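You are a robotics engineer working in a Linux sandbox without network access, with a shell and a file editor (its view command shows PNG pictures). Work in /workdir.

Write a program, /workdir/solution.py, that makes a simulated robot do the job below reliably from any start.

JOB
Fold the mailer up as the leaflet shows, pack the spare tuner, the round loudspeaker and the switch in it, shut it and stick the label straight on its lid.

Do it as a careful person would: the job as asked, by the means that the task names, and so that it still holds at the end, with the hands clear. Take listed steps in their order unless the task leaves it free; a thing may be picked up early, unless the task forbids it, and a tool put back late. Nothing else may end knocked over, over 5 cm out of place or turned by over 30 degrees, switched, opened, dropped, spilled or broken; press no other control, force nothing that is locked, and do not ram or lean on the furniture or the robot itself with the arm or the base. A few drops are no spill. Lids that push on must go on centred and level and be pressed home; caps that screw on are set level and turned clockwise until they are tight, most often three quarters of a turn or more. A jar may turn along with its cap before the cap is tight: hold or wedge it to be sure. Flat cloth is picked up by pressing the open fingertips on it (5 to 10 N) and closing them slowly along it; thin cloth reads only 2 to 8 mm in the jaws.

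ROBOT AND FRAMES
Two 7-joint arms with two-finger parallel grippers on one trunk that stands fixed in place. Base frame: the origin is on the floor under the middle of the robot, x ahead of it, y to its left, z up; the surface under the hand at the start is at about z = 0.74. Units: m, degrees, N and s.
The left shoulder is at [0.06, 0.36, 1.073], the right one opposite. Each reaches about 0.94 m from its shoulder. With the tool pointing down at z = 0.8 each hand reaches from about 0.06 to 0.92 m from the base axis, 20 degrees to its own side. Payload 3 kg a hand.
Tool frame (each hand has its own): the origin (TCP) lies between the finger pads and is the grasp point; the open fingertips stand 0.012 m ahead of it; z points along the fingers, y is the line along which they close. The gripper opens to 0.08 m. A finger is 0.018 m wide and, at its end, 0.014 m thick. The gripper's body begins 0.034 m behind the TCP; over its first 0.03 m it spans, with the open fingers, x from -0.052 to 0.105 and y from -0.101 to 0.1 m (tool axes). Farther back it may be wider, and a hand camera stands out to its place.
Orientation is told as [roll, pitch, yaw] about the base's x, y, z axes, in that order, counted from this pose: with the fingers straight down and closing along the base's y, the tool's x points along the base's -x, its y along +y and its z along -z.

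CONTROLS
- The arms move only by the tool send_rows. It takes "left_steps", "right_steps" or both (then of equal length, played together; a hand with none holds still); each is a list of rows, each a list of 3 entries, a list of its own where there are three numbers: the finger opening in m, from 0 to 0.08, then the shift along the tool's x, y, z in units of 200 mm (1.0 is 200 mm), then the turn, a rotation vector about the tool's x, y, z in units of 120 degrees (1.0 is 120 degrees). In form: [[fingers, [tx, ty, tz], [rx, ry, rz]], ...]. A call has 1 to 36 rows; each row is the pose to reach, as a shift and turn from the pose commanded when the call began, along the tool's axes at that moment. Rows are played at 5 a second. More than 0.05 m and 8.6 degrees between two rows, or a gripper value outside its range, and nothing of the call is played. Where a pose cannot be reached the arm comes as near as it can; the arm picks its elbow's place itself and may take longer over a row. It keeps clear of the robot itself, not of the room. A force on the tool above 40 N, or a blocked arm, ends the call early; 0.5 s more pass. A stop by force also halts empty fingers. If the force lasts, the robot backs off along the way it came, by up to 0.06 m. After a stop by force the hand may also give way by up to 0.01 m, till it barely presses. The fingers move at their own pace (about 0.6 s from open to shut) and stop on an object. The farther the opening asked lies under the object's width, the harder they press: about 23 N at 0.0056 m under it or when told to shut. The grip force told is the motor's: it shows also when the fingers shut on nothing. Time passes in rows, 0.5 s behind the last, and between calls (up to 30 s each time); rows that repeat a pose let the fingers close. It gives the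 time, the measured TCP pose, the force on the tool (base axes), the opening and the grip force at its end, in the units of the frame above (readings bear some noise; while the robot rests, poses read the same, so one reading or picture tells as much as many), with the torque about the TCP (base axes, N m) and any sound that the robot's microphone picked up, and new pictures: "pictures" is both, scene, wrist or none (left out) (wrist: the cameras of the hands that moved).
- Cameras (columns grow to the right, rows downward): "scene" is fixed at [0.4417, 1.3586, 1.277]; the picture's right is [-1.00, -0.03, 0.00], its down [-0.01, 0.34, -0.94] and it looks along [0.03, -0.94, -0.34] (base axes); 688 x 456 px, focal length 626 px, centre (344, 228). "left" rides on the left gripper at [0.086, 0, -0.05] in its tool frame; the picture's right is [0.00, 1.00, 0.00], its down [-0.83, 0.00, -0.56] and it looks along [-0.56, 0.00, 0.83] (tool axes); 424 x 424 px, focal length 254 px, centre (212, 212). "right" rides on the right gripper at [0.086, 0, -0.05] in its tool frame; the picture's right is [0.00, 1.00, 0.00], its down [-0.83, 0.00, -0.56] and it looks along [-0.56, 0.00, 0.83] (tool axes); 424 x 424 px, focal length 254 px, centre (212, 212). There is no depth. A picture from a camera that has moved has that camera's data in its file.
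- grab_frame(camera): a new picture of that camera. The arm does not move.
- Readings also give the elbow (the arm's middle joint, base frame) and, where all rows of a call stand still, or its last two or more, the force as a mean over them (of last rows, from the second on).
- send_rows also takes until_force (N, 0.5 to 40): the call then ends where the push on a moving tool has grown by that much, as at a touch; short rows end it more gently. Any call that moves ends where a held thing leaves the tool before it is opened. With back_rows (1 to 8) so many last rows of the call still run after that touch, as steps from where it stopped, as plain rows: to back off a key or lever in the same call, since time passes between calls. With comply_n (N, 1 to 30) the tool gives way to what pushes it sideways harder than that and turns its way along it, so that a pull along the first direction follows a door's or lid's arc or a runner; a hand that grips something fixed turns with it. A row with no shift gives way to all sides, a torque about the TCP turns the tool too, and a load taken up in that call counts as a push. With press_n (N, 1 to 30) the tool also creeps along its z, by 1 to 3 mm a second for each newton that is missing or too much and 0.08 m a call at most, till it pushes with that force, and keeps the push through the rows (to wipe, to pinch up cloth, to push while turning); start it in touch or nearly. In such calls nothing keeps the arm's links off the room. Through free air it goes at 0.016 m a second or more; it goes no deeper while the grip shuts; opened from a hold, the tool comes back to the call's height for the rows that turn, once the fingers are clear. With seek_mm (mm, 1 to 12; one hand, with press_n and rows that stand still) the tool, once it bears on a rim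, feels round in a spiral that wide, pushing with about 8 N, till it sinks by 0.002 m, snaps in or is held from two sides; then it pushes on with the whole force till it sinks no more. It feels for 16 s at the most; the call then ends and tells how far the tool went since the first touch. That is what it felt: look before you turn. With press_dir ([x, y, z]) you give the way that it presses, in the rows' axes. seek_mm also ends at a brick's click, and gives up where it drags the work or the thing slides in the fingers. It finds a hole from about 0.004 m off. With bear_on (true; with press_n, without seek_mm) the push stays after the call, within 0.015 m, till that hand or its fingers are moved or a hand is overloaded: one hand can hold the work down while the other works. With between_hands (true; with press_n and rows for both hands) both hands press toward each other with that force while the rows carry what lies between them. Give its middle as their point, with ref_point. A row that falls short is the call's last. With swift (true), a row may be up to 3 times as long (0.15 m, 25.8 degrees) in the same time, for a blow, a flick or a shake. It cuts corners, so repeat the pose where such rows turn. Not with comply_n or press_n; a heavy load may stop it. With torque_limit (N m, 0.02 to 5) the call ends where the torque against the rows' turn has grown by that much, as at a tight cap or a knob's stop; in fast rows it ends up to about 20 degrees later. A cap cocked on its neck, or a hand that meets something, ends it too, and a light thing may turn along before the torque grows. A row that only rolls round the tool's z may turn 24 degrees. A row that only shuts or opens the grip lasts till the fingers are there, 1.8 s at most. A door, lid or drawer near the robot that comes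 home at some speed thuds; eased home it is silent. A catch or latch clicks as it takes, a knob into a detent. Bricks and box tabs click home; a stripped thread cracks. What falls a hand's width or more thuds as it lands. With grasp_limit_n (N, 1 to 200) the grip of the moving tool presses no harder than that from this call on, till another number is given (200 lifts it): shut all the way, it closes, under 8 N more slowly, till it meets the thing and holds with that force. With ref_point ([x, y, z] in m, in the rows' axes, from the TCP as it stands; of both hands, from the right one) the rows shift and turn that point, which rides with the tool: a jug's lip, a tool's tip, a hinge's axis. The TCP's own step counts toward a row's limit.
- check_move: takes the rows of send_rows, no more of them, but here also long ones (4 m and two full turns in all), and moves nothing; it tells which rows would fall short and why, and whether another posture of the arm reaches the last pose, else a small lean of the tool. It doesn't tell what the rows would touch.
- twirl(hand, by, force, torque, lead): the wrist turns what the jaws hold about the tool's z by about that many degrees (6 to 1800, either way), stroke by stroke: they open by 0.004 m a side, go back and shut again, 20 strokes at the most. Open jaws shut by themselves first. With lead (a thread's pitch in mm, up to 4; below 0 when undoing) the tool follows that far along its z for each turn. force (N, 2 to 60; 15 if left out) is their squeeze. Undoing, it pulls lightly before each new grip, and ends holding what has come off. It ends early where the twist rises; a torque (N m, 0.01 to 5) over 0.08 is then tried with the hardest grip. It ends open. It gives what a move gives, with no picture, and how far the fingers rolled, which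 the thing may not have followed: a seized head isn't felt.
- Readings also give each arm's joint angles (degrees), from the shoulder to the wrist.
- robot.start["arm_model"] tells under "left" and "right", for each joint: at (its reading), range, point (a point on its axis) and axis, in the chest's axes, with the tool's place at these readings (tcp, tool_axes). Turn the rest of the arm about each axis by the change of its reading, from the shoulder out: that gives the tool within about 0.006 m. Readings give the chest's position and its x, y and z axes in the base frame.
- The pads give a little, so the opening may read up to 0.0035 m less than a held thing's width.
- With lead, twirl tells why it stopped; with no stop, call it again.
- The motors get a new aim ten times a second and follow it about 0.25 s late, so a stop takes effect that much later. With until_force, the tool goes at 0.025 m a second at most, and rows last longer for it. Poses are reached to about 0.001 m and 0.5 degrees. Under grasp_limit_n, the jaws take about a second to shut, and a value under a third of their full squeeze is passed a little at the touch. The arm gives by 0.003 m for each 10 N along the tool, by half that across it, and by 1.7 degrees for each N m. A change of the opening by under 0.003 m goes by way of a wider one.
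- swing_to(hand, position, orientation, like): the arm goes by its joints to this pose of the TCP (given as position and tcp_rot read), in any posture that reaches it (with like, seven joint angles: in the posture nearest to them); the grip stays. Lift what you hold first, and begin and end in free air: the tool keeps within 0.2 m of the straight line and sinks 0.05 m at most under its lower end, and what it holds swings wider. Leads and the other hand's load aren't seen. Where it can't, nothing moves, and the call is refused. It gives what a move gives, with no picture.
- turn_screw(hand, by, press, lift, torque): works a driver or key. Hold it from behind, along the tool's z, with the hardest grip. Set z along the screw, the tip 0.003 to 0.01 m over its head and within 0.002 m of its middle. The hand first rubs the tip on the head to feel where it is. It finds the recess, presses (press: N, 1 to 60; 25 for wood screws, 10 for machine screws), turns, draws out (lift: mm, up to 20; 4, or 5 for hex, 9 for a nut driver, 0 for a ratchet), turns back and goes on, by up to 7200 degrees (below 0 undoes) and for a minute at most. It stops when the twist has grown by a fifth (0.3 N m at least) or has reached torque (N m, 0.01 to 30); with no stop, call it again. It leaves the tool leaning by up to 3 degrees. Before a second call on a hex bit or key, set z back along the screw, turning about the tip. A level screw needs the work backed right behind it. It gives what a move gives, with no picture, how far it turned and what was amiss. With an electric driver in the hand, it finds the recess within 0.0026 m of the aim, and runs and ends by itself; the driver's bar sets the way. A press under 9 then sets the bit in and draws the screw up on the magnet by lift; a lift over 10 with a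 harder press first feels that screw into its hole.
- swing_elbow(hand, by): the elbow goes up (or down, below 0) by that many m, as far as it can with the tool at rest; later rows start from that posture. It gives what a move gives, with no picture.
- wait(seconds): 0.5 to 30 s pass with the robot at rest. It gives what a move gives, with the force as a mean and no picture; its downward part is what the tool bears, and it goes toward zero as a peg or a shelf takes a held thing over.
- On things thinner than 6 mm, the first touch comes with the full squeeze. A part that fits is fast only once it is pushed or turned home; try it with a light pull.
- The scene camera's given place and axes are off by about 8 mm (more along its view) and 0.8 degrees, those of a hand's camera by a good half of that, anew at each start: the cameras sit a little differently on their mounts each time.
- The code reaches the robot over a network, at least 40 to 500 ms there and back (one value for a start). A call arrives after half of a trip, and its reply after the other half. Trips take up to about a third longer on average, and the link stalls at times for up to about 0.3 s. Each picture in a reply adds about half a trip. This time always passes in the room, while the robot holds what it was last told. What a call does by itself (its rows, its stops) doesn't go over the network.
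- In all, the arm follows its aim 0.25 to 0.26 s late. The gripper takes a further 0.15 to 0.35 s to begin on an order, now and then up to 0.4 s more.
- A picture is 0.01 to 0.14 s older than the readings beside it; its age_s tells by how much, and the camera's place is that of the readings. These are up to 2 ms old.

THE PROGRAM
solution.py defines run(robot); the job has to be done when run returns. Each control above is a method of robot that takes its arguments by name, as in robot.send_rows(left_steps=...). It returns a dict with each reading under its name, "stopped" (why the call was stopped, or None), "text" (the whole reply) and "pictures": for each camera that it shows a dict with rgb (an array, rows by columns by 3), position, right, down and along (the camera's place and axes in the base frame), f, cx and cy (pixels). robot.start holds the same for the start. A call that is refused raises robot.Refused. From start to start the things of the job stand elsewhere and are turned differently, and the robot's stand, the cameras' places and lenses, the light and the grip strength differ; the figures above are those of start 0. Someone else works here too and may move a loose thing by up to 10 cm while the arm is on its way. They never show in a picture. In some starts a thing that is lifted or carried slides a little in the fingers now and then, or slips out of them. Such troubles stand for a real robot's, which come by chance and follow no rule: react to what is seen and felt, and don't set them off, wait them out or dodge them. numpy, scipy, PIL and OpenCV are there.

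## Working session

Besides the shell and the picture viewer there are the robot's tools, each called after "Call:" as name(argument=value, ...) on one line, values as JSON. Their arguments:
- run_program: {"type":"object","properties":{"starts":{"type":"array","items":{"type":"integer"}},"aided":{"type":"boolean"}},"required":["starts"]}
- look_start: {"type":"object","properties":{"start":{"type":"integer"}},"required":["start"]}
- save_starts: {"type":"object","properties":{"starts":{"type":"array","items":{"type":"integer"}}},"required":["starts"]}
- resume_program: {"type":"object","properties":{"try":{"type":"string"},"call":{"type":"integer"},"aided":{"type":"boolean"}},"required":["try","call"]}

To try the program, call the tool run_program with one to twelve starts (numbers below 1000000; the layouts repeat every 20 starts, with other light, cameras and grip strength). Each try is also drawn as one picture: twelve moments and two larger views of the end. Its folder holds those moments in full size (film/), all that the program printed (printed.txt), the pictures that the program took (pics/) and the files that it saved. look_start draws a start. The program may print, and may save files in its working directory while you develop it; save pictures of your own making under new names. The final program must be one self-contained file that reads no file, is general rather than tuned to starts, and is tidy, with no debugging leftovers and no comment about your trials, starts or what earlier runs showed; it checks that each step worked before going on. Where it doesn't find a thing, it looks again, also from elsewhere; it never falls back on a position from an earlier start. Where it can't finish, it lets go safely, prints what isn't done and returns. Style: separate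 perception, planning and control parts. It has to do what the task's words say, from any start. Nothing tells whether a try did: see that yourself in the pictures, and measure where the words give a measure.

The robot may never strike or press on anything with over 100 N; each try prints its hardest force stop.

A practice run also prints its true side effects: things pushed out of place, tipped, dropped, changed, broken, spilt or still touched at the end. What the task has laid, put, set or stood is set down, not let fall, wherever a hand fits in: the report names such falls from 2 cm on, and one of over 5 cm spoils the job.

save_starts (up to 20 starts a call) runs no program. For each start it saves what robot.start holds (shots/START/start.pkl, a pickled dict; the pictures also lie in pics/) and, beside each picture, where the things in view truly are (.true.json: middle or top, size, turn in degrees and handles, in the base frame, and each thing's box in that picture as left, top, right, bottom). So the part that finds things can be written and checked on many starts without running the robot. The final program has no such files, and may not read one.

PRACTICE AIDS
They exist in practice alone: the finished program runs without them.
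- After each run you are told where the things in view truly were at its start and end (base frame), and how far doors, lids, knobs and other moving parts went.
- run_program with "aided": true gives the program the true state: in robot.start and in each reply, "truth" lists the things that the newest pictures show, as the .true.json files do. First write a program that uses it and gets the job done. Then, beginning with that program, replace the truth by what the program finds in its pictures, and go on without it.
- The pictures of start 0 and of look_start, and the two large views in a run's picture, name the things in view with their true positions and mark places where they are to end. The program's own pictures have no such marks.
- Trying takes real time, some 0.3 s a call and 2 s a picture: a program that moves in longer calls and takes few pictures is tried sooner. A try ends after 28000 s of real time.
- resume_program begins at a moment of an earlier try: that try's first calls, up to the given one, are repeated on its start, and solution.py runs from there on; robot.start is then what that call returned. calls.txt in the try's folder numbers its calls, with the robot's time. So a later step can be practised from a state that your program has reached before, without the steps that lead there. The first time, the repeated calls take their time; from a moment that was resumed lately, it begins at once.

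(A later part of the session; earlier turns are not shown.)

```bash
cd /workdir && ls runs | tail -5 && ls src dev | head -100 && wc -l src/*.py && cat dev/build.py && cat dev/t1.py && cat dev/t4.py
```

```text
084_start26
084_start30
084_start33
085_start33
086_start33
dev:
build.py
cal.py
cal2.py
clear.py
dbg.py
dry.py
dryall.sh
ed.py
fs.py
hinges.py
last.sh
lg.sh
lib.py
looks.py
lv.sh
maps.py
matplotlib_free.py
mk.py
mont.py
pl.py
rect.py
rooms.pkl
rooms.py
sum.sh
summ.py
t1.py
t2.py
t3.py
t4.py
t5.py
x0.py
x1.py
x10.py
x11.py
x12.py
x13.py
x14.py
x15.py
x16.py
x17.py
x18.py
x19.py
x2.py
x20.py
x21.py
x3.py
x4.py
x5.py
x6.py
x7.py
x8.py
x9.py

src:
ctl.py
geom.py
percep.py
plan.py
steps.py
   125 src/ctl.py
   229 src/geom.py
   291 src/percep.py
   526 src/plan.py
   833 src/steps.py
  2004 total
import sys,json,glob
# build.py tail.py [until=title] [run:start:title ...]
tail=sys.argv[1]; sts=[]; until=None
for a in sys.argv[2:]:
    if a.startswith('until='): until=a[6:]; continue
    r,s,t=a.split(':'); d=glob.glob(f'/workdir/runs/{int(r):03d}_start{s}')+glob.glob(f'/workdir/runs/{int(r):03d}_start{s}_*'); d=d[0]
    st=[json.loads(l) for l in open(d+'/marks.txt') if t in json.loads(l)['name']][0]; sts.append(st)
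    print('resume',d.replace('/workdir/',''),st['call'],st['name'])
parts=[open(f'/workdir/src/{n}.py').read() for n in('geom','percep','plan','ctl','steps')]
src=''.join(parts)+f'\nSTATES={sts!r}\nUNTIL={until!r}\n'+open('/workdir/dev/dbg.py').read()+open(tail).read()
compile(src,'s','exec'); open('/workdir/solution.py','w').write(src)
def run(robot):
    job = begin(robot); steps = job.steps(); names = [s[0] for s in steps]
    try:
        if not STATE:
            job.survey()
            if TRUTH: log('   survey', offset(job))
        for s in steps[names.index(STATE['name']) if STATE else 0:]:
            mark(job, s[0])
            if UNTIL and UNTIL in s[0]: return
            job.attempt(*s)
        mark(job, 'end')
    except Trouble as e:
        log('GAVE UP', e)
    job.retreat()
def run(robot):
    job = begin(robot); steps = job.steps(); names = [s[0] for s in steps]
    try:
        if not STATE:
            job.survey()
            if TRUTH: log('   survey', offset(job))
        for s in steps[names.index(STATE['name']) if STATE else 0:]:
            mark(job, s[0])
            if UNTIL and UNTIL in s[0]: return
            job.attempt(*s)
        mark(job, 'end')
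    except Trouble as e:
        log('GAVE UP', e)
    job.retreat()
_pick=Job.pick_up
def pick(self,name,part):
    if name=='tuner' and abs(self.arms.robot.start['left_position'][0]*1e4)%2<1.5:
        PARTS['tuner']['grips']=[(0, 17, (-52, -8)), (180, -17, (-52, -8))]; log('   FORCED')
    return _pick(self,name,part)
Job.pick_up=pick
```

```bash
cd /workdir && python dev/build.py dev/t4.py && cat dev/sum.sh && cat dev/dbg.py && cat src/steps.py | sed -n 1,420p
```

```text
# sum.sh run [pattern]
for x in /workdir/runs/$1*; do echo "#### $(basename $x)"; grep -E "${2:-BAD|TROUBLE|GAVE|check|  #|clicks [01]|dabbed|laid}" $x/log.txt | grep -v "held thing left\|heard\|# [0-9]* hardest\|changed by as much" | sed 's/ \+/ /g; s/the force on the tool passed its limit at 40 N.*measured one/40N/; s/approached as far as the arm can//' | cut -c1-${W:-170} | head -${N:-14}; tail -n 5 $x/printed.txt | grep -A5 -i "error\|Traceback"; done


import json
np.set_printoptions(precision=1, suppress=True, linewidth=200)
def log(*a):
    with open('log.txt', 'a') as f: print(*a, file=f)
DIG = [0]; TRUTH = {}; CALL = [0]; STATE = {}; SEEN = {}
_note = Arms.note
def note(self, r):
    CALL[0] += 1
    extra = [l for l in r['text'].split('\n') if not (l.split(':')[0].replace('left_', '').replace('right_', '') in ('clock', 'position', 'tcp_rot', 'ft_force', 'mean force', 'moment', 'gripper_width', 'gripper_force', 'joint angles', 'elbow', 'chest position', 'chest axes', 'taken', 'stops so far', 'still pressing with', 'head pan, tilt', 'hardest press of base, trunk or arm so far') or 'joints allow' in l)]
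    if extra: log('  #', CALL[0], ' | '.join(extra)[:300])
    for t in r.get('truth') or []: TRUTH[t['name']] = t; SEEN[t['name']] = CALL[0]
    return _note(self, r)
Arms.note = note
_follow = Arms.can_follow
def follow(self, *a): CALL[0] += 1; return _follow(self, *a)
Arms.can_follow = follow
_swing = Arms.swing
def swing(self, *a):
    was = {k: np.array(t['centre']) for k, t in TRUTH.items() if 'centre' in t and SEEN[k] == CALL[0]}; j = self.joints(a[0])
    ok = _swing(self, *a); CALL[0] += REFUSED * (not ok)
    for k, c in was.items():
        if k in ('mailer', 'label feeder', 'order board') and np.linalg.norm(TRUTH[k]['centre'] - c) > 0.003: log('   BAD SWING', CALL[0], k, 1000 * (TRUTH[k]['centre'] - c), a[0], j, self.joints(a[0]))
    return ok
Arms.swing = swing; REFUSED = 1
def panel_points(n, a, p): return MAILER.bent({n: np.array(p, float)}, a)[n]
def short(n): return ''.join(x[0] for x in n.split())
def true_angles(): return {n[7:]: t['now'] for n, t in TRUTH.items() if 'now' in t and n.startswith('mailer ')}
def angles():
    return ' '.join(short(n) + ('' if SEEN['mailer ' + n] == CALL[0] else '?') + f"={a:.0f}" for n, a in sorted(true_angles().items()) if abs(a) > 2.5 and SEEN['mailer ' + n] == CALL[0])
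def true_box():
    A = [(0, 0)]; B = [TRUTH['mailer']['centre'][:2]]
    piv = {'front wall': (0, -53.5), 'back wall': (0, 53.5), 'left outer wall': (-93.2, 0), 'right outer wall': (93.2, 0)}
    cur = true_angles()
    for sd, sg in SIDE.items():
        piv.update({sd + ' back ear': (sg * 90, 81.8), sd + ' front ear': (sg * 90, -81.8), sd + ' inner wall': (sg * 155.1, 0), sd + ' wall top': (sg * 148.2, 0), sd + ' lid wing': (sg * 82, 158.7)})
    piv.update({'lid': (0, 108.5), 'tuck flap': (0, 212)})
    for n, p in piv.items():
        if SEEN.get('mailer ' + n) == SEEN['mailer']:
            q = n; ok = True
            while PANELS[q][0] != 'base':
                q = PANELS[q][0]; ok &= SEEN.get('mailer ' + q) == SEEN['mailer']
            if ok: A.append(panel_points(n, cur, (*p, 1.5))[:2]); B.append(TRUTH['mailer ' + n]['pivot'][:2])
    A = np.array(A); B = np.array(B) * 1000; a = A - A.mean(0); b = B - B.mean(0)
    yaw = np.degrees(np.arctan2((a[:, 0] * b[:, 1] - a[:, 1] * b[:, 0]).sum(), (a * b).sum())) if len(A) > 3 else TRUTH['mailer']['yaw']
    o = B.mean(0) - yaw_matrix(yaw)[:2, :2] @ A.mean(0)
    return Frame((*o, 740), yaw)
def offset(job):
    t = true_box(); d = job.box.to_local(t.origin)
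    return f"d({d[0]:.1f},{d[1]:.1f},{wrap(t.yaw - job.box.yaw):.1f})"
def report(self, tag, hand=None, picture=None):
    if picture and TRUTH:
        for p in picture.split(): self.arms.look(p)
    s = f'[{CALL[0]}] {tag}'
    for h in (hand or '').split():
        s += f' {h[0]}:{self.box.local(self.arms.pose(h))[:3]} F{self.force(h)} g{self.arms.opening(h):.1f}'
    if 'mailer' in TRUTH: s += f" | {offset(self)} z{TRUTH['mailer']['centre'][2] * 1000 - 741.5:.0f} " + angles()
    log(re.sub(r'\[ +', '[', re.sub(' +', ' ', s)))
Worker.report = report
def dump(job):
    f = lambda t: t and [t.origin.tolist(), t.yaw]
    return dict(call=CALL[0], clock=job.arms.reading['clock'], aim={h: job.arms.aim[h].tolist() for h in HANDS}, box=f(job.box), truth=TRUTH, angles=job.angles, mounts={h: m.tolist() for h, m in job.mounts.items()},
                board=f(job.board), label=f(job.label), leaflet=f(job.room.leaflet), edge=job.room.edge_x, wall=job.room.wall_y, extra={k: v for k, v in vars(job).items() if k in ('glare',)})
def mark(job, name):
    with open('marks.txt', 'a') as f: print(json.dumps(dict(dump(job), name=name), default=float), file=f)
    log('==', name, 'call', CALL[0], 'clock', job.arms.reading['clock'])
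def located(self, views, mailer):
    s = f'[{CALL[0]}] LOCATED {agreement(views, mailer):.2f} '; E = mailer.angles
    with open('looks.txt', 'a') as f: print(json.dumps(dict(dump(self), true=[true_box().origin.tolist(), true_box().yaw] if TRUTH else None, before=BEFORE, places=[v.position.tolist() for v in views]), default=float), file=f)
    if 'mailer' in TRUTH:
        T = true_angles(); t = true_box(); d = mailer.frame.to_local(t.origin)
        s += f"d({d[0]:.1f},{d[1]:.1f},{wrap(t.yaw - mailer.frame.yaw):.1f}) " + ' '.join(f"{short(n)}={T[n]:.0f}/{E.get(n, 0):.0f}" for n in T if n in BEFORE['doubtful'] or abs(T[n] - E.get(n, 0)) > 15)
        if np.linalg.norm(d) > 3 or abs(wrap(t.yaw - mailer.frame.yaw)) > 2: s += ' BAD BOX'
    else: s += ' '.join(f'{short(n)}={E.get(n, 0):.0f}' for n in BEFORE['doubtful'])
    log(s)
Job.located = located; BEFORE = {}; _locate = Job.locate
def locate(self, hand, doubtful=()):
    BEFORE.update(box=[self.box.origin.tolist(), self.box.yaw], angles=dict(self.angles), doubtful=list(doubtful)); return _locate(self, hand, doubtful)
Job.locate = locate
def begin(robot):
    job = Job(robot)
    if robot.start['clock'] > 5:
        STATE.update(min(STATES, key=lambda s: sum(np.linalg.norm(np.array(s['aim'][h][:3]) - job.arms.aim[h][:3]) for h in HANDS) + abs(s.get('clock', robot.start['clock']) - robot.start['clock']))); CALL[0] = STATE['call']
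        TRUTH.update(STATE['truth']); SEEN.update({n: -1 for n in TRUTH})
        job.arms.aim = {h: np.array(v) for h, v in STATE['aim'].items()}; job.box = Frame(*STATE['box']); job.angles = STATE['angles']
        for h in HANDS: job.mounts[h][:] = STATE['mounts'][h]
        vars(job).update(STATE.get('extra', {}))
        job.room.wall_y = STATE['wall']; job.furnish(Frame(*STATE['board']), Frame(*STATE['label']), Frame(*STATE['leaflet']), STATE['edge'])
    for t in robot.start.get('truth') or []: TRUTH[t['name']] = t; SEEN[t['name']] = CALL[0]
    return job
def planned(self, hand, joints, strain):
    if strain > 2: log('   posture', hand, joints.round(), 'strain %.1f' % strain, self.models[hand].worst)
Worker.planned = planned
def true_part(name):
    t = [v for k, v in TRUTH.items() if k.endswith(name)][0]
    return Frame((t['centre'][0] * 1000, t['centre'][1] * 1000, t['foot_top_z'][0] * 1000), t['yaw'] + (90 if name == 'tuner' else 0))
def part_seen(self, name, part):
    if TRUTH: t = true_part(name); log('   seen', name, t.to_local(part.frame.origin), round(wrap(part.frame.yaw - t.yaw), 1))
def part_left(self, name):
    if TRUTH: t = true_part(name); log('   lies', name, self.box.to_local(t.origin), round(wrap(t.yaw - self.box.yaw)))
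def label_report(self, tag, hand, F=None, look=True):
    F = F or self.label; A = self.arms
    s = f'[{CALL[0]}] {A.reading["clock"]} {tag} {F.local(A.pose(hand))[:3]} F{F.axes.T @ A.force(hand)} g{A.opening(hand):.1f}'
    if TRUTH and look:
        A.look(hand); t = TRUTH['label']; s += f" label {F.to_local(vec(*t['centre']) * 1000)} {wrap(t['yaw'] - F.yaw):.0f} tilt {t.get('tilt')} {t['foot_top_z']}"
    log(s)
Job.part_seen = part_seen; Job.part_left = part_left; Job.label_report = label_report


class Worker:
    """Moves the hands in the mailer's frame, drags the mailer about and takes pictures."""

    def __init__(self, robot):
        self.arms = Arms(robot)
        self.models = {hand: ArmModel(robot.start, hand) for hand in HANDS}
        self.mounts = {hand: np.zeros(len(MOUNT_SPREAD)) for hand in HANDS}
        self.room = Room(min(-460, 1000 * robot.start['right_elbow'][1] - 130))
        self.box, self.angles = Frame((450, 0, TABLE), -90), {}
        self.failed_at, self.tried = [], []

    def here(self, hand):
        return self.box.local(self.arms.aim[hand])

    def force(self, hand):
        return self.box.axes.T @ self.arms.force(hand)

    def go(self, paths, **options):
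        """Move along paths given in the mailer's frame."""
        stopped = self.arms.move({hand: self.box.place(path) for hand, path in paths.items()}, **options)
        if stopped:
            raise Trouble(stopped)

    def shift(self, hand, x=0.0, y=0.0, z=0.0, grip=None, **options):
        self.go({hand: shifted(self.here(hand), x, y, z, grip)}, **options)

    def rise(self, hand):
        """Draw the hand straight up, as far as the arm can; set upright where it can't otherwise."""
        for lean in (1, 0):
            aim = self.arms.aim[hand]
            if aim[2] > TABLE + HIGH - 1 or not self.arms.move({hand: raised(aim, TABLE + HIGH) * (1, 1, 1, 1, lean, lean, 1)}):
                return
        if self.here(hand)[2] < 120:
            raise Trouble(f'the {hand} hand is stuck')

    def withdraw(self):
        """Draw both hands up; the higher one goes first, and out of the other's way."""
        first, second = sorted(HANDS, key=lambda hand: -self.arms.aim[hand][2])
        if self.here(second)[2] < HIGH - 1:
            self.park(first)
            self.rise(second)

    def outline(self, hand):
        return self.models[hand].outline(self.arms.joints(hand))

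    def postures(self, hand, poses):
        return self.models[hand].postures(poses, self.outline(OTHER[hand]), self.room)

    def sweeps_clear(self, hand, joints):
        """Whether the joints can go straight to these angles: with the tool neither sinking nor straying, and clear of all."""
        track = np.linspace(self.arms.joints(hand), joints, 20)
        balls, tool = self.models[hand].outline(track), self.models[hand].forward(track)[0][:, 7]
        astray = np.linalg.norm(tool[:, None] - np.linspace(tool[0], tool[-1], 20), axis=2).min(1).max()
        card = np.linalg.norm(balls[:, :, None] - self.box.to_base(card_points(self.angles)), axis=3).min(2) - 10
        gaps = (np.minimum(self.room.clearance(balls), card) - BALLS).min(1)
        return (astray < 180 and tool[:, 2].min() > tool[[0, -1], 2].min() - 42
                and gaps.min() > min(35, gaps[0] - 10, gaps[-1] - 10))

    def swing(self, hand, pose, joints, splits=3):
        """Swing to a pose of the base frame, by postures in between where the way isn't clear; tell whether it came there."""
        if (splits < 2 or self.sweeps_clear(hand, joints)) and self.arms.swing(hand, pose, joints):
            return True
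        log('   split', hand, splits)
        return (splits > 0 and self.swing(hand, *self.models[hand].halfway(self.arms.joints(hand), joints), splits - 1)
                and self.swing(hand, pose, joints, splits - 1))

    def glide(self, hand, poses):
        """Go in a line to the first of these poses, if the arm can follow them all so; tell whether it came there."""
        poses = shifted(poses, grip=self.arms.aim[hand][6])
        log('   glide', hand)
        return self.arms.can_follow(hand, poses) and not self.arms.move({hand: poses[0]})

    def travel(self, hand, pose, joints):
        if not (self.swing(hand, pose, joints) or self.glide(hand, [pose])):
            raise Trouble(f'the {hand} arm finds no way')

    def hover(self, hand, path, later=(), partner=None, laden=False):
        """Go high above the path's start, in a posture that can follow it and leaves room for the partner's path."""
        self.rise(hand)
        poses = from_above(self.box.place([*path, *later]))
        ways = self.postures(hand, poses)
        if laden:  # With a load the arm won't swing by way of a tilt, so it keeps its posture if it can.
            kept = self.models[hand].postures([self.arms.aim[hand], *poses], None, self.room, self.arms.joints(hand))
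            log('   kept %.1f best %.1f' % (kept[0][0], ways[0][0]))
            if kept[0][0] < ways[0][0] + REPOSTURE and self.glide(hand, poses):
                return
        if partner is not None:
            other, work = self.models[OTHER[hand]], from_above(partner)
            ways = [(strain + other.postures(work, self.models[hand].outline(joints[-1]), self.room)[0][0], joints)
                    for strain, joints in ways]
            ways.sort(key=lambda way: way[0])
        self.planned(hand, ways[0][1][0], ways[0][0])
        for joints in (joints for strain, joints in ways if strain < ways[0][0] + 25):
            if self.swing(hand, poses[0], joints[0]) and self.arms.can_follow(hand, poses[1:len(path) + 1]):
                return
        if not self.glide(hand, poses[:len(path) + 1]):
            raise Trouble(f'the {hand} arm cannot follow its path from any posture')

    def enter(self, hand, path, later=(), partner=None):
        self.hover(hand, path, later, partner)
        self.go({hand: [shifted(path[0], z=25), path[0]]})

    def reach(self, options, **demands):
        """Go above the first of these paths, each a hand and poses of the base frame, that its arm can follow."""
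        for k, (hand, path) in enumerate(options):
            model = self.models[hand]
            self.park(OTHER[hand], model.outline(model.postures(from_above(path), None, self.room)[0][1][::3]))
            with suppress(Trouble):
                self.hover(hand, self.box.local(path), **demands)
                return k
        raise Trouble('no hand reaches it')

    def pair_up(self, ways):
        """In the easiest of these ways, one hand holds the blank down; tell the other hand and the start of its path."""
        costs = share_out(self.room, self.models, self.box, ways)
        for _ in range(5):
            self.tried.append(min(costs, key=lambda way: costs[way] + 3 * self.tried.count(way) * (1 + costs[way] / 5)))
            holder, (hold, path) = self.tried[-1][0], ways[self.tried[-1][1]]
            try:
                self.park(OTHER[holder])
                self.enter(holder, [shifted(hold, z=6)], partner=self.box.place(path))
                self.enter(OTHER[holder], path)
            except Trouble:
                self.withdraw()
                continue
            self.press(holder, hold, 24)
            return OTHER[holder], path[0]
        raise Trouble('the hands are in each other\'s way')

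    def park(self, hand, beside=None):
        """Draw the hand straight up, then away from the mailer, and from where the other arm is going to be."""
< truncated lines 244-252 >
...E[hand], 0, 0, 80]
            strain, joints = self.models[hand].postures([pose], other, self.room)[0]
            if beside is not None:
                strain += np.exp((70 - gap_between(self.models[hand].outline(joints), beside, True)[0]) / 25)
            options.append((strain, pose, joints[0]))
            if strain < 1:
                break
        self.travel(hand, *min(options, key=lambda option: option[0])[1:])

    def sight(self, hand, target, distance, posture):
        """Take a picture of a point from about this posture; from farther back where the arm would strain."""
        back = np.r_[SHOULDER[hand] - target[:2], 0]
        axis, options = np.cross((0, 0, 1), back) / np.linalg.norm(back), []
        for lean, swing in ((0, 0), (12, 0), (0, 30), (0, -30), (24, 0), (12, 30), (12, -30), (-12, 0), (24, 30), (24, -30)):
            pose = swung(view_pose(target, distance, posture + vec(swing, 0, 0)), target, axis, lean)
            strain, joints = self.postures(hand, [pose])[0]
            options.append((strain + 0.3 * len(options), pose, joints[0]))
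            if strain < 1.5:
                break
        self.rise(hand)
        self.travel(hand, *min(options, key=lambda option: option[0])[1:])
        return self.picture(hand)

    def picture(self, hand):
        if self.arms.aim[hand][6] < 80:
            self.shift(hand, grip=80, rest=2)
        self.arms.wait(0.5)
        return View(self.arms.look(hand), self.mounts[hand])

    def press(self, hand, pose, newtons=20.0):
        """Set the fingertips down from just above, and lower them till they bear with this force."""
        self.go({hand: shifted(pose, z=-newtons / 5)}, speed=7, rest=2)
        for _ in range(4):
            missing = newtons - self.force(hand)[2]
            if abs(missing) < 0.8 + newtons / 8:
                break
            self.shift(hand, z=-np.clip(0.35 * missing, -3, 4), speed=7, rest=2)
        self.report('pressed', hand)

    def take_wall(self, hand, hold, work, thickness=CARD):
        """Grip a wall, and drag the mailer to where there is room for the work that follows."""
        goal = best_place(self.room, self.models, self.box, self.angles, work, self.failed_at)
        load = np.r_[card_points(self.angles), hand_points([hold])]
        frames = self.room.drag_path(load, self.box, goal)
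        partner = goal.place(work[0][OTHER[hand]]) if OTHER[hand] in work[0] else None
        self.park(OTHER[hand])
        later = [*[frame.place(hold) for frame in frames], *goal.place(work[0].get(hand, [hold]))]
        self.grip_wall(hand, hold, thickness, self.box.local(later), partner)
        self.go({hand: self.box.local([frame.place(self.here(hand)) for frame in frames])}, speed=80, spin=20)
        self.box = goal
        self.check_grip(hand, thickness - 2, thickness + 3, 'the wall')
        self.report('dragged', hand)

    def grip_wall(self, hand, hold, thickness=CARD, then=(), partner=None):
        path = [shifted(hold, z=35), hold, *then]
        self.enter(hand, path, [raised(path[-1], HIGH - 60), path[-1]], partner)
        self.go({hand: hold}, speed=80)
        self.shift(hand, grip=0, rest=3)
        self.report('gripped', hand)
        self.check_grip(hand, thickness - 2, thickness + 3, 'the wall')

    def check_grip(self, hand, least, most, what):
        if not least < self.arms.opening(hand) < most:
            raise Trouble(f'the {hand} hand does not hold {what}')

    def let_go(self, hand):
        self.shift(hand, grip=40, rest=2)
        self.shift(hand, y=-8, z=60)

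    def retreat(self):
        """Let go of whatever the hands hold or bear on, and draw them up."""
        for hand in HANDS:
            aim = self.arms.aim[hand]
            if aim[6] == 0 and self.arms.opening(hand) > 16:
                self.arms.move({hand: np.r_[aim[:2], TABLE + 18, aim[3:]]}, until_force=4)
            if aim[2] < TABLE + HIGH - 1:
                self.arms.move({hand: shifted(self.arms.aim[hand], z=2, grip=max(aim[6], 56))}, rest=2, grasp_limit_n=200)
        with suppress(Trouble):
            self.withdraw()


class Job(Worker):
    """The steps of the job, each with the look that checks it."""

    def __init__(self, robot):
        super().__init__(robot)
        self.board = self.label = None
        self.loose, self.carried, self.covered = list(PARTS), None, 0

    def survey(self):
        """Find what is on the table, and set both cameras right by the flat blank."""
        wide = [self.sight('left', vec(500, 300, TABLE), 520, (180, -10, 0)),
                self.sight('right', vec(470, -400, TABLE), 500, (180, -10, 20))]
        self.room.wall_y = table_edge(wide, 1, span(-900, -380, 4), span(380, 700, 10))
        self.box, close = find_blank(wide).frame, []
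        for hand in HANDS:
            self.park(OTHER[hand])
            for distance, posture in ((420, (180, -18, 0)), (400, (180 + 90 * SIDE[hand], -8, 0)), (420, (0, -22, 0))):
                close.append(self.sight(hand, self.box.to_base((0, 40, 0)), distance, posture))
        self.box = fit(close, find_blank(close[::3]), calibrate=True, radii=(9, 6, 4, 3, 2, 2)).frame
        self.furnish(find_board(wide).frame, find_label(wide).frame, find_leaflet(wide).frame,
                     table_edge(wide + close, 0, span(190, 420, 4), span(-400, 500, 10)))

    def furnish(self, board, label, leaflet, edge):
        self.board, self.label, self.room.leaflet, self.room.edge_x = board, label, leaflet, max(edge, STAND_X)
        self.room.add('board', board, 75, 120, BOARD.thickness)
        self.room.add('parts', board, 38, 105, 28)
        self.room.add('feeder', label.moved(y=50.6), 60, 59, FEEDER.thickness)
        self.room.add('label', label, LABEL_X, LABEL_Y, FEEDER.thickness)

    def locate(self, hand, doubtful=()):
        """Measure where the mailer stands, and how the doubtful creases are bent."""
        for hand, distance in ((hand, 400), (OTHER[hand], 470), (hand, 540)):
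            try:
                self.park(OTHER[hand])
                views = [self.sight(hand, self.box.to_base((0, 30, 20)), distance, posture)
                         for posture in ((180, 5, 0), (180 + 90 * SIDE[hand], 5, 0))]
            except Trouble:
                continue
            mailer = find_mailer(views, Thing(MAILER, self.box, self.angles), doubtful)
            self.located(views, mailer)
            if agreement(views, mailer) > 0.55:
                self.box = mailer.frame
                self.angles.update({name: mailer.angles.get(name, 0.0) for name in (*doubtful, 'back wall')})
                return
        raise Trouble('the mailer is not to be made out')

    def feel_rim(self, hand, newtons, steps):
        """Step towards the lid till the fingers push with this force; tell whether they do."""
        for _ in range(steps):
            self.report('edge', hand)
            missing = newtons + self.force(hand)[1]
            if missing < 1.5:
                return True
            self.shift(hand, y=min(0.45 * missing, 3.5), speed=5, rest=2)
        return False

    def prise_front_wall(self):
        """Bring the fingertips, just over the table, against the wall's rim, and lift it by friction."""
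        def poses(stages, y=0.0, z=0.0):
            return {hand: [shifted(prise_pose(*stage, start[0], start[3]), y=y, z=z) for stage in stages]}

        hand, start = self.pair_up(prise_ways())
        lag = 0.0
        for _ in range(3):
            self.go(poses([(0, 60)], lag, 1.4), speed=10, rest=2)
            for _ in range(2):
                self.shift(hand, y=3.5, z=TABLE + TIP + 0.7 - self.arms.pose(hand)[2], speed=5, rest=2)
            if not self.feel_rim(hand, 17.5, 10):
                raise Trouble('the fingers find no hold on the front wall')
            rim = self.box.local(self.arms.pose(hand))[1] + FINGER_X
            radius, lag = rim + 54.5 - self.here(hand)[1] - FINGER_X, rim + 54.5 + BASE_Y
            self.go(poses([(angle, radius + angle / 15) for angle in span(3, 48, 4.5)], lag), speed=40)
            self.report('prised', hand)
            lifted = np.linalg.norm(self.force(hand)) > 3
            self.go(poses([(38, 53), (28, 57), (17, 62)], lag), speed=40)
            if lifted:
                break
        self.go({hand: shifted(self.here(hand), y=-4, z=40), OTHER[hand]: shifted(self.here(OTHER[hand]), z=50)}, speed=60)
        self.angles['front wall'] = 16

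    def raise_front_wall(self):
        """Push the wall well over, and hold it there till its crease has set."""
        hand, start = self.pair_up(sweep_ways())
        sweep = wall_sweep(start[0], start[3])
        self.go({hand: sweep[0]}, speed=20, rest=2)
        if self.angles['front wall'] < 30:
            self.feel_rim(hand, 5, 5)
        sweep = shifted(sweep, y=self.here(hand)[1] - sweep[0, 1])
        self.go({hand: sweep}, speed=60, rest=2)
        self.report('over', hand)
        self.arms.wait(30)
        self.go({hand: sweep[:6:-1]}, speed=60)
        self.go({hand: shifted(self.here(hand), y=-3, z=70), OTHER[hand]: shifted(self.here(OTHER[hand]), z=110)}, speed=60)
        self.angles['front wall'] = 82

    def raise_back_wall(self):
        """Lift the base to start the crease, then sweep wall, lid and tuck flap over by their far rim."""
        def carried(angle):
            return make_pose(arc_point((-72, BASE_Y), (0, -1), angle, 2 * BASE_Y, 0), (180, 0, angle / 4), 0, (0, 0, 40.5))

        def push(angle, gap=0.0):
            return push_pose((10, BASE_Y), vec(0, 1), BACK_CHAIN, angle, (-90, -25, 0), 50, gap, 12)

        hinge_hold, flap_hold = press_pose(68, 76, (83, 14, 15), 0), press_pose(-192, 0, (180, 5, 0), 50)
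        tilt, sweep = [carried(angle) for angle in span(0, 45, 5)], [push(angle) for angle in span(12, 146, 5)]
        if self.angles.get('back wall', 0) < 12:
            self.take_wall('left', front_hold('left', 72, 0), [{'left': tilt[::3], 'right': [hinge_hold]},
                                                               {'left': [flap_hold], 'right': [push(12, 25), *sweep[::3]]}])
            self.enter('right', [shifted(hinge_hold, z=6)])
            self.press('right', hinge_hold)
            self.go({'left': tilt}, speed=60, rest=2)
            self.report('base up', 'left')
            self.arms.wait(10)
            self.go({'left': tilt[:4:-1]}, speed=60, rest=2)
            self.shift('right', z=70)
            self.go({'left': tilt[4::-1]}, speed=60, rest=2)
            self.angles['back wall'] = 19
            self.shift('left', grip=80, rest=4)
            self.shift('left', y=6, z=60)
            self.report('let go', 'left', 'scene')
        self.park('right')
        self.enter('left', [shifted(flap_hold, z=40), shifted(flap_hold, z=6)], partner=self.box.place(sweep[::3]))
        self.go({'left': shifted(flap_hold, z=6)}, speed=25)
        self.press('left', flap_hold)
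        self.enter('right', [push(12, 25), *sweep[::3]])
        self.go({'right': sweep[:5]}, speed=30, rest=2)
        self.report('30', 'right')
        self.go({'right': sweep[5:]}, speed=100, rest=2)
        self.report('146', 'right')
        self.arms.wait(30)
        self.go({'right': sweep[:11:-1]}, speed=100, rest=2)
        self.shift('right', y=15, z=20)
        self.angles['back wall'] = 74

    def fold_ears(self, side):
        anchor = OTHER[side]
        hold, paths = front_hold(anchor, 72, 15), {}
        for wall, gap, aside in (('front', 10, 0), ('back', 16, 35)):
            start = ear_pose(wall, 0, gap)
            paths[wall] = on_side(side, [shifted(start, x=aside, z=45), shifted(start, x=aside), start,
                                         *[ear_pose(wall, angle) for angle in span(0, 160, 8)]])
        self.take_wall(anchor, hold, [{anchor: [hold], side: path[1::3]} for path in paths.values()])
        self.shift(anchor, z=-2, speed=10)
        for wall, path in paths.items():
            self.enter(side, path)
            self.go({side: path[1:]}, speed=70, rest=2)
            self.report(wall + ' 160', side + ' ' + anchor)
            self.arms.wait(8)
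            back = [ear_pose(wall, angle, 2) for angle in span(160, 75, 10)]
            self.go({side: on_side(side, [*back, ear_pose(wall, 75, 25)])}, speed=70)
            self.angles[f'{side} {wall} ear'] = 95
        self.let_go(anchor)

    def close_side(self, side):
        """Tilt the box to start the crease, raise the outer wall, roll the inner one over the ears and lock it."""
        anchor = OTHER[side]
        hold, anchor_hold = front_hold(side, 62, -14), front_hold(anchor, 72 if side == 'right' else 66, 24)
        tilt = on_side(side, [shifted(rolled(front_hold('right', 62, -14), angle), z=1, grip=0) for angle in span(0, 52, 6)])
        rise = on_side(side, [flap_pose(18, 12), *[flap_pose(angle) for angle in span(18, 90, 8)]])
        reach = [*rise[::2], on_side(side, roll_pose(120, 50))]
        upright = [back_wall_pose(68, 25), *[back_wall_pose(angle) for angle in span(68, 90, 5)]]
        work = [{side: tilt[::3]}, {anchor: [anchor_hold], side: reach},
                {side: [reach[-1], on_side(side, pinch_pose(24))], anchor: upright[::3]}]
        self.take_wall(side, hold, work if side == 'right' else work[:2])
        if self.angles.get(side + ' outer wall', 0) < 16:
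            self.go({side: tilt}, speed=60, spin=20, rest=2)
            self.report('tilted', side)
            self.arms.wait(10)
            self.go({side: [*tilt[::-1], shifted(hold, grip=0)]}, speed=60, spin=20, rest=2)
            self.angles[side + ' outer wall'] = 24
        self.let_go(side)
        self.park(side)
        self.grip_wall(anchor, anchor_hold, partner=self.box.place(reach))
        self.shift(anchor, z=-3, speed=10)
        self.enter(side, reach, later=[on_side(side, pinch_pose(24))])
        self.go({side: rise[1:]}, speed=60, rest=2)
        self.report('90', side + ' ' + anchor, 'scene')
        self.roll(side, [(10, 12), (25, 30), (40, 45), (55, 60), (70, 70), (85, 70)])
        self.arms.wait(6)
        self.roll(side, [(95, 70), (105, 66), (112, 50), (125, 44), (132, 40)])
        if side == 'right':
            self.arms.wait(4)
            self.roll(side, [(125, 44), (113, 49)])
        self.let_go(anchor)
        if side == 'right':
            self.enter(anchor, upright)
            self.go({anchor: upright[1:]}, speed=40, rest=2)
        else:
            self.park(anchor)
        self.lock(side)
        if side == 'right':
            self.shift(anchor, y=40, z=20)
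        self.angles.update({side + ' outer wall': 90, side + ' wall top': 90, side + ' inner wall': 90, 'back wall': 86,
                            'front wall': 88, side + ' front ear': 90, side + ' back ear': 90})

    def roll(self, side, stages, pitch=0.0):
        self.go({side: on_side(side, [roll_pose(*stage, pitch) for stage in stages])}, speed=40, rest=2)
        self.report(stages[-1], side + ' ' + OTHER[side])
```

Call:
run_program(starts=[33,22,41,35], aided=true)

```text
start 33: the program ran to its end; ended at 2014 s after 864 calls; force stops 1, the hardest at 40 N; side effects: none; picture: runs/087_start33/film.png
truly, at the start (base frame, m): mailer middle [0.425, -0.06, 0.741], turned -32.0 degrees; spare tuner middle [0.539, 0.335, 0.753], turned 172.0 degrees; mailer inside top [0.427, -0.057, 0.743], turned -32.0 degrees; round loudspeaker middle [0.619, 0.328, 0.757], turned 82.0 degrees; switch middle [0.698, 0.318, 0.755], turned 82.0 degrees; label middle [0.48, -0.377, 0.815], turned -61.0 degrees; order board middle [0.619, 0.328, 0.743], turned 82.0 degrees; mailer tuck flap middle [0.549, 0.141, 0.741], turned to -0.0 degrees (shut 90.0, open 0.0); mailer left lid wing middle [0.423, 0.13, 0.741], turned to 0.0 degrees (shut 90.0, open 0.0); mailer lid middle [0.509, 0.076, 0.741], turned to -0.0 degrees (shut 90.0, open 0.0); mailer right outer wall middle [0.528, -0.124, 0.741], turned to -0.0 degrees (shut 90.0, open 0.0); mailer right wall top middle [0.554, -0.14, 0.741], turned to 0.0 degrees (shut 90.0, open 0.0); mailer right front ear middle [0.48, -0.188, 0.741], turned to -0.0 degrees (shut 90.0, open 0.0); mailer right inner wall middle [0.58, -0.156, 0.741], turned to 0.0 degrees (shut 90.0, open 0.0); mailer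 right back ear middle [0.563, -0.052, 0.741], turned to 0.0 degrees (shut 90.0, open 0.0); mailer front wall middle [0.383, -0.129, 0.741], turned to 0.0 degrees (shut 90.0, open 0.0)
truly, at the end (base frame, m): mailer middle [0.574, 0.12, 0.741], turned -78.0 degrees; label middle [0.577, 0.104, 0.796], turned -77.0 degrees; mailer lid middle [0.575, 0.12, 0.794], turned to 91.9 degrees (shut 90.0, open 0.0); mailer right wall top middle [0.592, 0.032, 0.796], turned to 91.3 degrees (shut 90.0, open 0.0); mailer left wall top middle [0.556, 0.208, 0.797], turned to 90.4 degrees (shut 90.0, open 0.0); mailer right lid wing middle [0.591, 0.041, 0.774], turned to 92.5 degrees (shut 90.0, open 0.0); mailer back wall middle [0.626, 0.131, 0.769], turned to 90.6 degrees (shut 90.0, open 0.0); mailer right inner wall middle [0.591, 0.035, 0.769], turned to 88.0 degrees (shut 90.0, open 0.0); mailer front wall middle [0.521, 0.109, 0.769], turned to 89.2 degrees (shut 90.0, open 0.0); mailer tuck flap middle [0.525, 0.11, 0.768], turned to 87.5 degrees (shut 90.0, open 0.0); mailer right outer wall middle [0.593, 0.028, 0.769], turned to 89.5 degrees (shut 90.0, open 0.0); mailer left inner wall middle [0.557, 0.205, 0.769], turned to 88.9 degrees (shut 90.0, open 0.0); mailer left outer wall middle [0.555, 0.212, 0.769], turned to 89.5 degrees (shut 90.0, open 0.0); label feeder middle [0.523, -0.353, 0.777], turned -61.0 degrees; mailer leaflet middle [0.836, -0.03, 0.873], turned -98.0 degrees; order board middle [0.619, 0.328, 0.743], turned 82.0 degrees
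truly, parts that move: mailer tuck flap turns from 90 (shut) to 0 (open) degrees: -0 at the start, -1.7 to 112.6 on the way, 87.5 at the end; mailer left lid wing turns from 90 (shut) to 0 (open) degrees: 0 at the start, 0 to 154.8 on the way, 90.2 at the end; mailer lid turns from 90 (shut) to 0 (open) degrees: -0 at the start, -1.1 to 92 on the way, 91.9 at the end; mailer right outer wall turns from 90 (shut) to 0 (open) degrees: -0 at the start, -0 to 90.5 on the way, 89.5 at the end; mailer right wall top turns from 90 (shut) to 0 (open) degrees: 0 at the start, 0 to 93.9 on the way, 91.3 at the end; mailer right front ear turns from 90 (shut) to 0 (open) degrees: -0 at the start, -6.7 to 160.2 on the way, 89.5 at the end; mailer right inner wall turns from 90 (shut) to 0 (open) degrees: 0 at the start, 0 to 112.4 on the way, 88 at the end; mailer right back ear turns from 90 (shut) to 0 (open) degrees: 0 at the start, -1.2 to 158.6 on the way, 89.5 at the end

start 22: the program ran to its end; ended at 2373 s after 1247 calls; force stops 19, the hardest at 62 N; side effects: none; picture: runs/087_start22/film.png
truly, at the start (base frame, m): mailer middle [0.314, -0.048, 0.741], turned -85.0 degrees; spare tuner middle [0.418, 0.311, 0.753], turned -145.0 degrees; mailer inside top [0.318, -0.048, 0.743], turned -85.0 degrees; round loudspeaker middle [0.481, 0.36, 0.757], turned 125.0 degrees; switch middle [0.546, 0.406, 0.755], turned 125.0 degrees; label middle [0.317, -0.341, 0.815], turned -92.0 degrees; order board middle [0.481, 0.36, 0.743], turned 125.0 degrees; mailer leaflet middle [0.732, -0.135, 0.873], turned -92.0 degrees; mailer right lid wing middle [0.484, -0.135, 0.741], turned to 0.0 degrees (shut 90.0, open 0.0); mailer tuck flap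 middle [0.549, -0.027, 0.741], turned to -0.0 degrees (shut 90.0, open 0.0); mailer lid middle [0.473, -0.034, 0.741], turned to -0.0 degrees (shut 90.0, open 0.0); mailer right back ear middle [0.403, -0.154, 0.741], turned to 0.0 degrees (shut 90.0, open 0.0); mailer back wall middle [0.395, -0.041, 0.741], turned to -0.0 degrees (shut 90.0, open 0.0); mailer right outer wall middle [0.325, -0.169, 0.741], turned to -0.0 degrees (shut 90.0, open 0.0); mailer right wall top middle [0.327, -0.199, 0.741], turned to 0.0 degrees (shut 90.0, open 0.0); mailer left lid wing middle [0.465, 0.068, 0.741], turned to 0.0 degrees (shut 90.0, open 0.0)
truly, at the end (base frame, m): label middle [0.317, -0.341, 0.815], turned -92.0 degrees; mailer right wall top middle [0.455, -0.097, 0.796], turned to 92.0 degrees (shut 90.0, open 0.0); label feeder middle [0.367, -0.342, 0.777], turned -92.0 degrees; mailer right outer wall middle [0.454, -0.1, 0.769], turned to 89.5 degrees (shut 90.0, open 0.0); mailer right inner wall middle [0.457, -0.093, 0.769], turned to 87.3 degrees (shut 90.0, open 0.0); mailer lid middle [0.499, -0.018, 0.794], turned to 91.5 degrees (shut 90.0, open 0.0); mailer back wall middle [0.545, -0.043, 0.769], turned to 91.0 degrees (shut 90.0, open 0.0); mailer leaflet middle [0.732, -0.135, 0.873], turned -92.0 degrees; mailer tuck flap middle [0.454, 0.007, 0.768], turned to 88.0 degrees (shut 90.0, open 0.0); mailer front wall middle [0.451, 0.008, 0.769], turned to 89.3 degrees (shut 90.0, open 0.0); mailer left wall top middle [0.541, 0.062, 0.797], turned to 90.4 degrees (shut 90.0, open 0.0); mailer left lid wing middle [0.537, 0.053, 0.774], turned to 96.2 degrees (shut 90.0, open 0.0); mailer left inner wall middle [0.539, 0.059, 0.769], turned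 to 88.8 degrees (shut 90.0, open 0.0); mailer left outer wall middle [0.543, 0.065, 0.769], turned to 89.5 degrees (shut 90.0, open 0.0)
truly, parts that move: mailer right lid wing turns from 90 (shut) to 0 (open) degrees: 0 at the start, 0 to 160.3 on the way, 95.2 at the end; mailer tuck flap turns from 90 (shut) to 0 (open) degrees: -0 at the start, -0.3 to 108 on the way, 88 at the end; mailer lid turns from 90 (shut) to 0 (open) degrees: -0 at the start, -1.3 to 91.5 on the way, 91.5 at the end; mailer right back ear turns from 90 (shut) to 0 (open) degrees: 0 at the start, -1.2 to 158.5 on the way, 89.5 at the end; mailer back wall turns from 90 (shut) to 0 (open) degrees: -0 at the start, -0 to 136.7 on the way, 91 at the end; mailer right outer wall turns from 90 (shut) to 0 (open) degrees: -0 at the start, -0 to 90.5 on the way, 89.5 at the end; mailer right wall top turns from 90 (shut) to 0 (open) degrees: 0 at the start, 0 to 94 on the way, 92 at the end; mailer left lid wing turns from 90 (shut) to 0 (open) degrees: 0 at the start, 0 to 163.8 on the way, 96.2 at the end
stick the label on: no hand reaches the label
stick the label on: the mailer is not to be made out
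stick the label on: no hand reaches the label
stick the label on: no hand reaches the label

start 41: the program ran to its end; ended at 1740 s after 790 calls; force stops 1, the hardest at 40 N; side effects: none; picture: runs/087_start41/film.png
truly, at the start (base frame, m): mailer middle [0.544, -0.058, 0.741], turned 39.0 degrees; spare tuner middle [0.649, 0.411, 0.753], turned 26.0 degrees; mailer inside top [0.542, -0.055, 0.743], turned 39.0 degrees; round loudspeaker middle [0.578, 0.372, 0.757], turned -64.0 degrees; switch middle [0.507, 0.336, 0.755], turned -64.0 degrees; label middle [0.497, -0.402, 0.815], turned -76.0 degrees; mailer front wall middle [0.595, -0.121, 0.741], turned to 0.0 degrees (shut 90.0, open 0.0); mailer right front ear middle [0.682, -0.049, 0.741], turned to -0.0 degrees (shut 90.0, open 0.0); mailer left front ear middle [0.506, -0.191, 0.741], turned to -0.0 degrees (shut 90.0, open 0.0); mailer leaflet middle [0.833, -0.058, 0.873], turned -95.0 degrees; mailer right outer wall middle [0.639, 0.018, 0.741], turned to -0.0 degrees (shut 90.0, open 0.0); mailer left outer wall middle [0.45, -0.134, 0.741], turned to -0.0 degrees (shut 90.0, open 0.0); order board middle [0.578, 0.372, 0.743], turned -64.0 degrees; mailer right wall top middle [0.663, 0.037, 0.741], turned to 0.0 degrees (shut 90.0, open 0.0); mailer left wall top middle [0.426, -0.154, 0.741], turned to 0.0 degrees (shut 90.0, open 0.0); mailer back wall middle [0.493, 0.005, 0.741], turned to -0.0 degrees (shut 90.0, open 0.0)
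truly, at the end (base frame, m): mailer middle [0.514, 0.044, 0.741], turned -88.0 degrees; label middle [0.515, 0.029, 0.796], turned -88.0 degrees; mailer lid middle [0.516, 0.044, 0.794], turned to 93.1 degrees (shut 90.0, open 0.0); mailer right wall top middle [0.517, -0.047, 0.796], turned to 91.0 degrees (shut 90.0, open 0.0); mailer left wall top middle [0.512, 0.134, 0.796], turned to 91.7 degrees (shut 90.0, open 0.0); mailer right lid wing middle [0.519, -0.036, 0.774], turned to 97.1 degrees (shut 90.0, open 0.0); mailer back wall middle [0.568, 0.045, 0.769], turned to 89.4 degrees (shut 90.0, open 0.0); mailer tuck flap middle [0.464, 0.042, 0.768], turned to 86.2 degrees (shut 90.0, open 0.0); mailer front wall middle [0.46, 0.042, 0.769], turned to 89.1 degrees (shut 90.0, open 0.0); mailer right inner wall middle [0.517, -0.043, 0.769], turned to 88.2 degrees (shut 90.0, open 0.0); mailer right outer wall middle [0.517, -0.05, 0.769], turned to 89.5 degrees (shut 90.0, open 0.0); mailer left inner wall middle [0.512, 0.13, 0.769], turned to 87.6 degrees (shut 90.0, open 0.0); mailer left outer wall middle [0.511, 0.137, 0.769], turned to 89.5 degrees (shut 90.0, open 0.0); label feeder middle [0.545, -0.39, 0.777], turned -76.0 degrees; mailer leaflet middle [0.833, -0.058, 0.873], turned -95.0 degrees; order board middle [0.578, 0.372, 0.743], turned -64.0 degrees
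truly, parts that move: mailer front wall turns from 90 (shut) to 0 (open) degrees: 0 at the start, 0 to 140.9 on the way, 89.1 at the end; mailer right front ear turns from 90 (shut) to 0 (open) degrees: -0 at the start, -0.9 to 162.1 on the way, 89.5 at the end; mailer left front ear turns from 90 (shut) to 0 (open) degrees: -0 at the start, -9.5 to 160.9 on the way, 89.5 at the end; mailer right outer wall turns from 90 (shut) to 0 (open) degrees: -0 at the start, -0 to 90.5 on the way, 89.5 at the end; mailer left outer wall turns from 90 (shut) to 0 (open) degrees: -0 at the start, -0 to 90.5 on the way, 89.5 at the end; mailer right wall top turns from 90 (shut) to 0 (open) degrees: 0 at the start, 0 to 94 on the way, 91 at the end; mailer left wall top turns from 90 (shut) to 0 (open) degrees: 0 at the start, -0.2 to 99.3 on the way, 91.7 at the end; mailer back wall turns from 90 (shut) to 0 (open) degrees: -0 at the start, -0.1 to 91.2 on the way, 89.4 at the end

start 35: the program ran to its end; ended at 2004 s after 915 calls; force stops 0; side effects: none; picture: runs/087_start35/film.png
truly, at the start (base frame, m): mailer middle [0.513, 0.024, 0.742], turned 177.0 degrees; spare tuner middle [0.656, 0.348, 0.753], turned -70.0 degrees; mailer inside top [0.512, 0.02, 0.743], turned 177.0 degrees; round loudspeaker middle [0.625, 0.421, 0.757], turned -160.0 degrees; switch middle [0.597, 0.497, 0.755], turned -160.0 degrees; label middle [0.486, -0.401, 0.815], turned -60.0 degrees; mailer left lid wing middle [0.605, -0.143, 0.742], turned to 0.0 degrees (shut 90.0, open 0.0); mailer lid middle [0.503, -0.136, 0.742], turned to -0.0 degrees (shut 90.0, open 0.0); mailer left back ear middle [0.621, -0.062, 0.742], turned to 0.0 degrees (shut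 90.0, open 0.0); mailer tuck flap middle [0.499, -0.212, 0.742], turned to 0.0 degrees (shut 90.0, open 0.0); mailer back wall middle [0.508, -0.057, 0.742], turned to -0.0 degrees (shut 90.0, open 0.0); mailer leaflet middle [0.82, -0.06, 0.873], turned -90.0 degrees; mailer left outer wall middle [0.633, 0.017, 0.742], turned to -0.0 degrees (shut 90.0, open 0.0); label feeder middle [0.53, -0.376, 0.777], turned -60.0 degrees; mailer left wall top middle [0.664, 0.015, 0.742], turned to 0.0 degrees (shut 90.0, open 0.0); mailer right lid wing middle [0.402, -0.131, 0.742], turned to 0.0 degrees (shut 90.0, open 0.0)
truly, at the end (base frame, m): label middle [0.499, 0.043, 0.796], turned -89.0 degrees; mailer lid middle [0.501, 0.057, 0.794], turned to 93.1 degrees (shut 90.0, open 0.0); mailer right wall top middle [0.501, -0.034, 0.797], turned to 89.3 degrees (shut 90.0, open 0.0); mailer left wall top middle [0.497, 0.147, 0.797], turned to 88.6 degrees (shut 90.0, open 0.0); mailer back wall middle [0.553, 0.058, 0.769], turned to 89.5 degrees (shut 90.0, open 0.0); mailer right lid wing middle [0.503, -0.025, 0.774], turned to 90.3 degrees (shut 90.0, open 0.0); mailer tuck flap middle [0.449, 0.056, 0.768], turned to 86.2 degrees (shut 90.0, open 0.0); mailer front wall middle [0.445, 0.055, 0.769], turned to 88.9 degrees (shut 90.0, open 0.0); mailer right inner wall middle [0.501, -0.03, 0.77], turned to 89.9 degrees (shut 90.0, open 0.0); mailer right outer wall middle [0.501, -0.037, 0.769], turned to 89.5 degrees (shut 90.0, open 0.0); mailer right front ear middle [0.47, -0.034, 0.768], turned to 89.4 degrees (shut 90.0, open 0.0); mailer left inner wall middle [0.497, 0.143, 0.77], turned to 90.7 degrees (shut 90.0, open 0.0); mailer left outer wall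 middle [0.497, 0.15, 0.769], turned to 89.5 degrees (shut 90.0, open 0.0); mailer left front ear middle [0.466, 0.146, 0.768], turned to 89.4 degrees (shut 90.0, open 0.0); label feeder middle [0.528, -0.376, 0.777], turned -61.0 degrees; mailer leaflet middle [0.821, -0.06, 0.873], turned -90.0 degrees
truly, parts that move: mailer left lid wing turns from 90 (shut) to 0 (open) degrees: 0 at the start, 0 to 155.8 on the way, 90.2 at the end; mailer lid turns from 90 (shut) to 0 (open) degrees: -0 at the start, -0.8 to 93.1 on the way, 93.1 at the end; mailer left back ear turns from 90 (shut) to 0 (open) degrees: 0 at the start, -3.5 to 160.9 on the way, 89.4 at the end; mailer tuck flap turns from 90 (shut) to 0 (open) degrees: 0 at the start, -0.5 to 109.8 on the way, 86.2 at the end; mailer back wall turns from 90 (shut) to 0 (open) degrees: -0 at the start, -0.1 to 91.4 on the way, 89.5 at the end; mailer left outer wall turns from 90 (shut) to 0 (open) degrees: -0 at the start, -0.1 to 90.5 on the way, 89.5 at the end; mailer left wall top turns from 90 (shut) to 0 (open) degrees: 0 at the start, -0.2 to 93.1 on the way, 88.6 at the end; mailer right lid wing turns from 90 (shut) to 0 (open) degrees: 0 at the start, 0 to 153.8 on the way, 90.3 at the end
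pack the second part: stopped in row 8 (left hand): the force on the tool changed by as much as was asked; the commanded pose now lies on the row's line, as far along as the tool got
```

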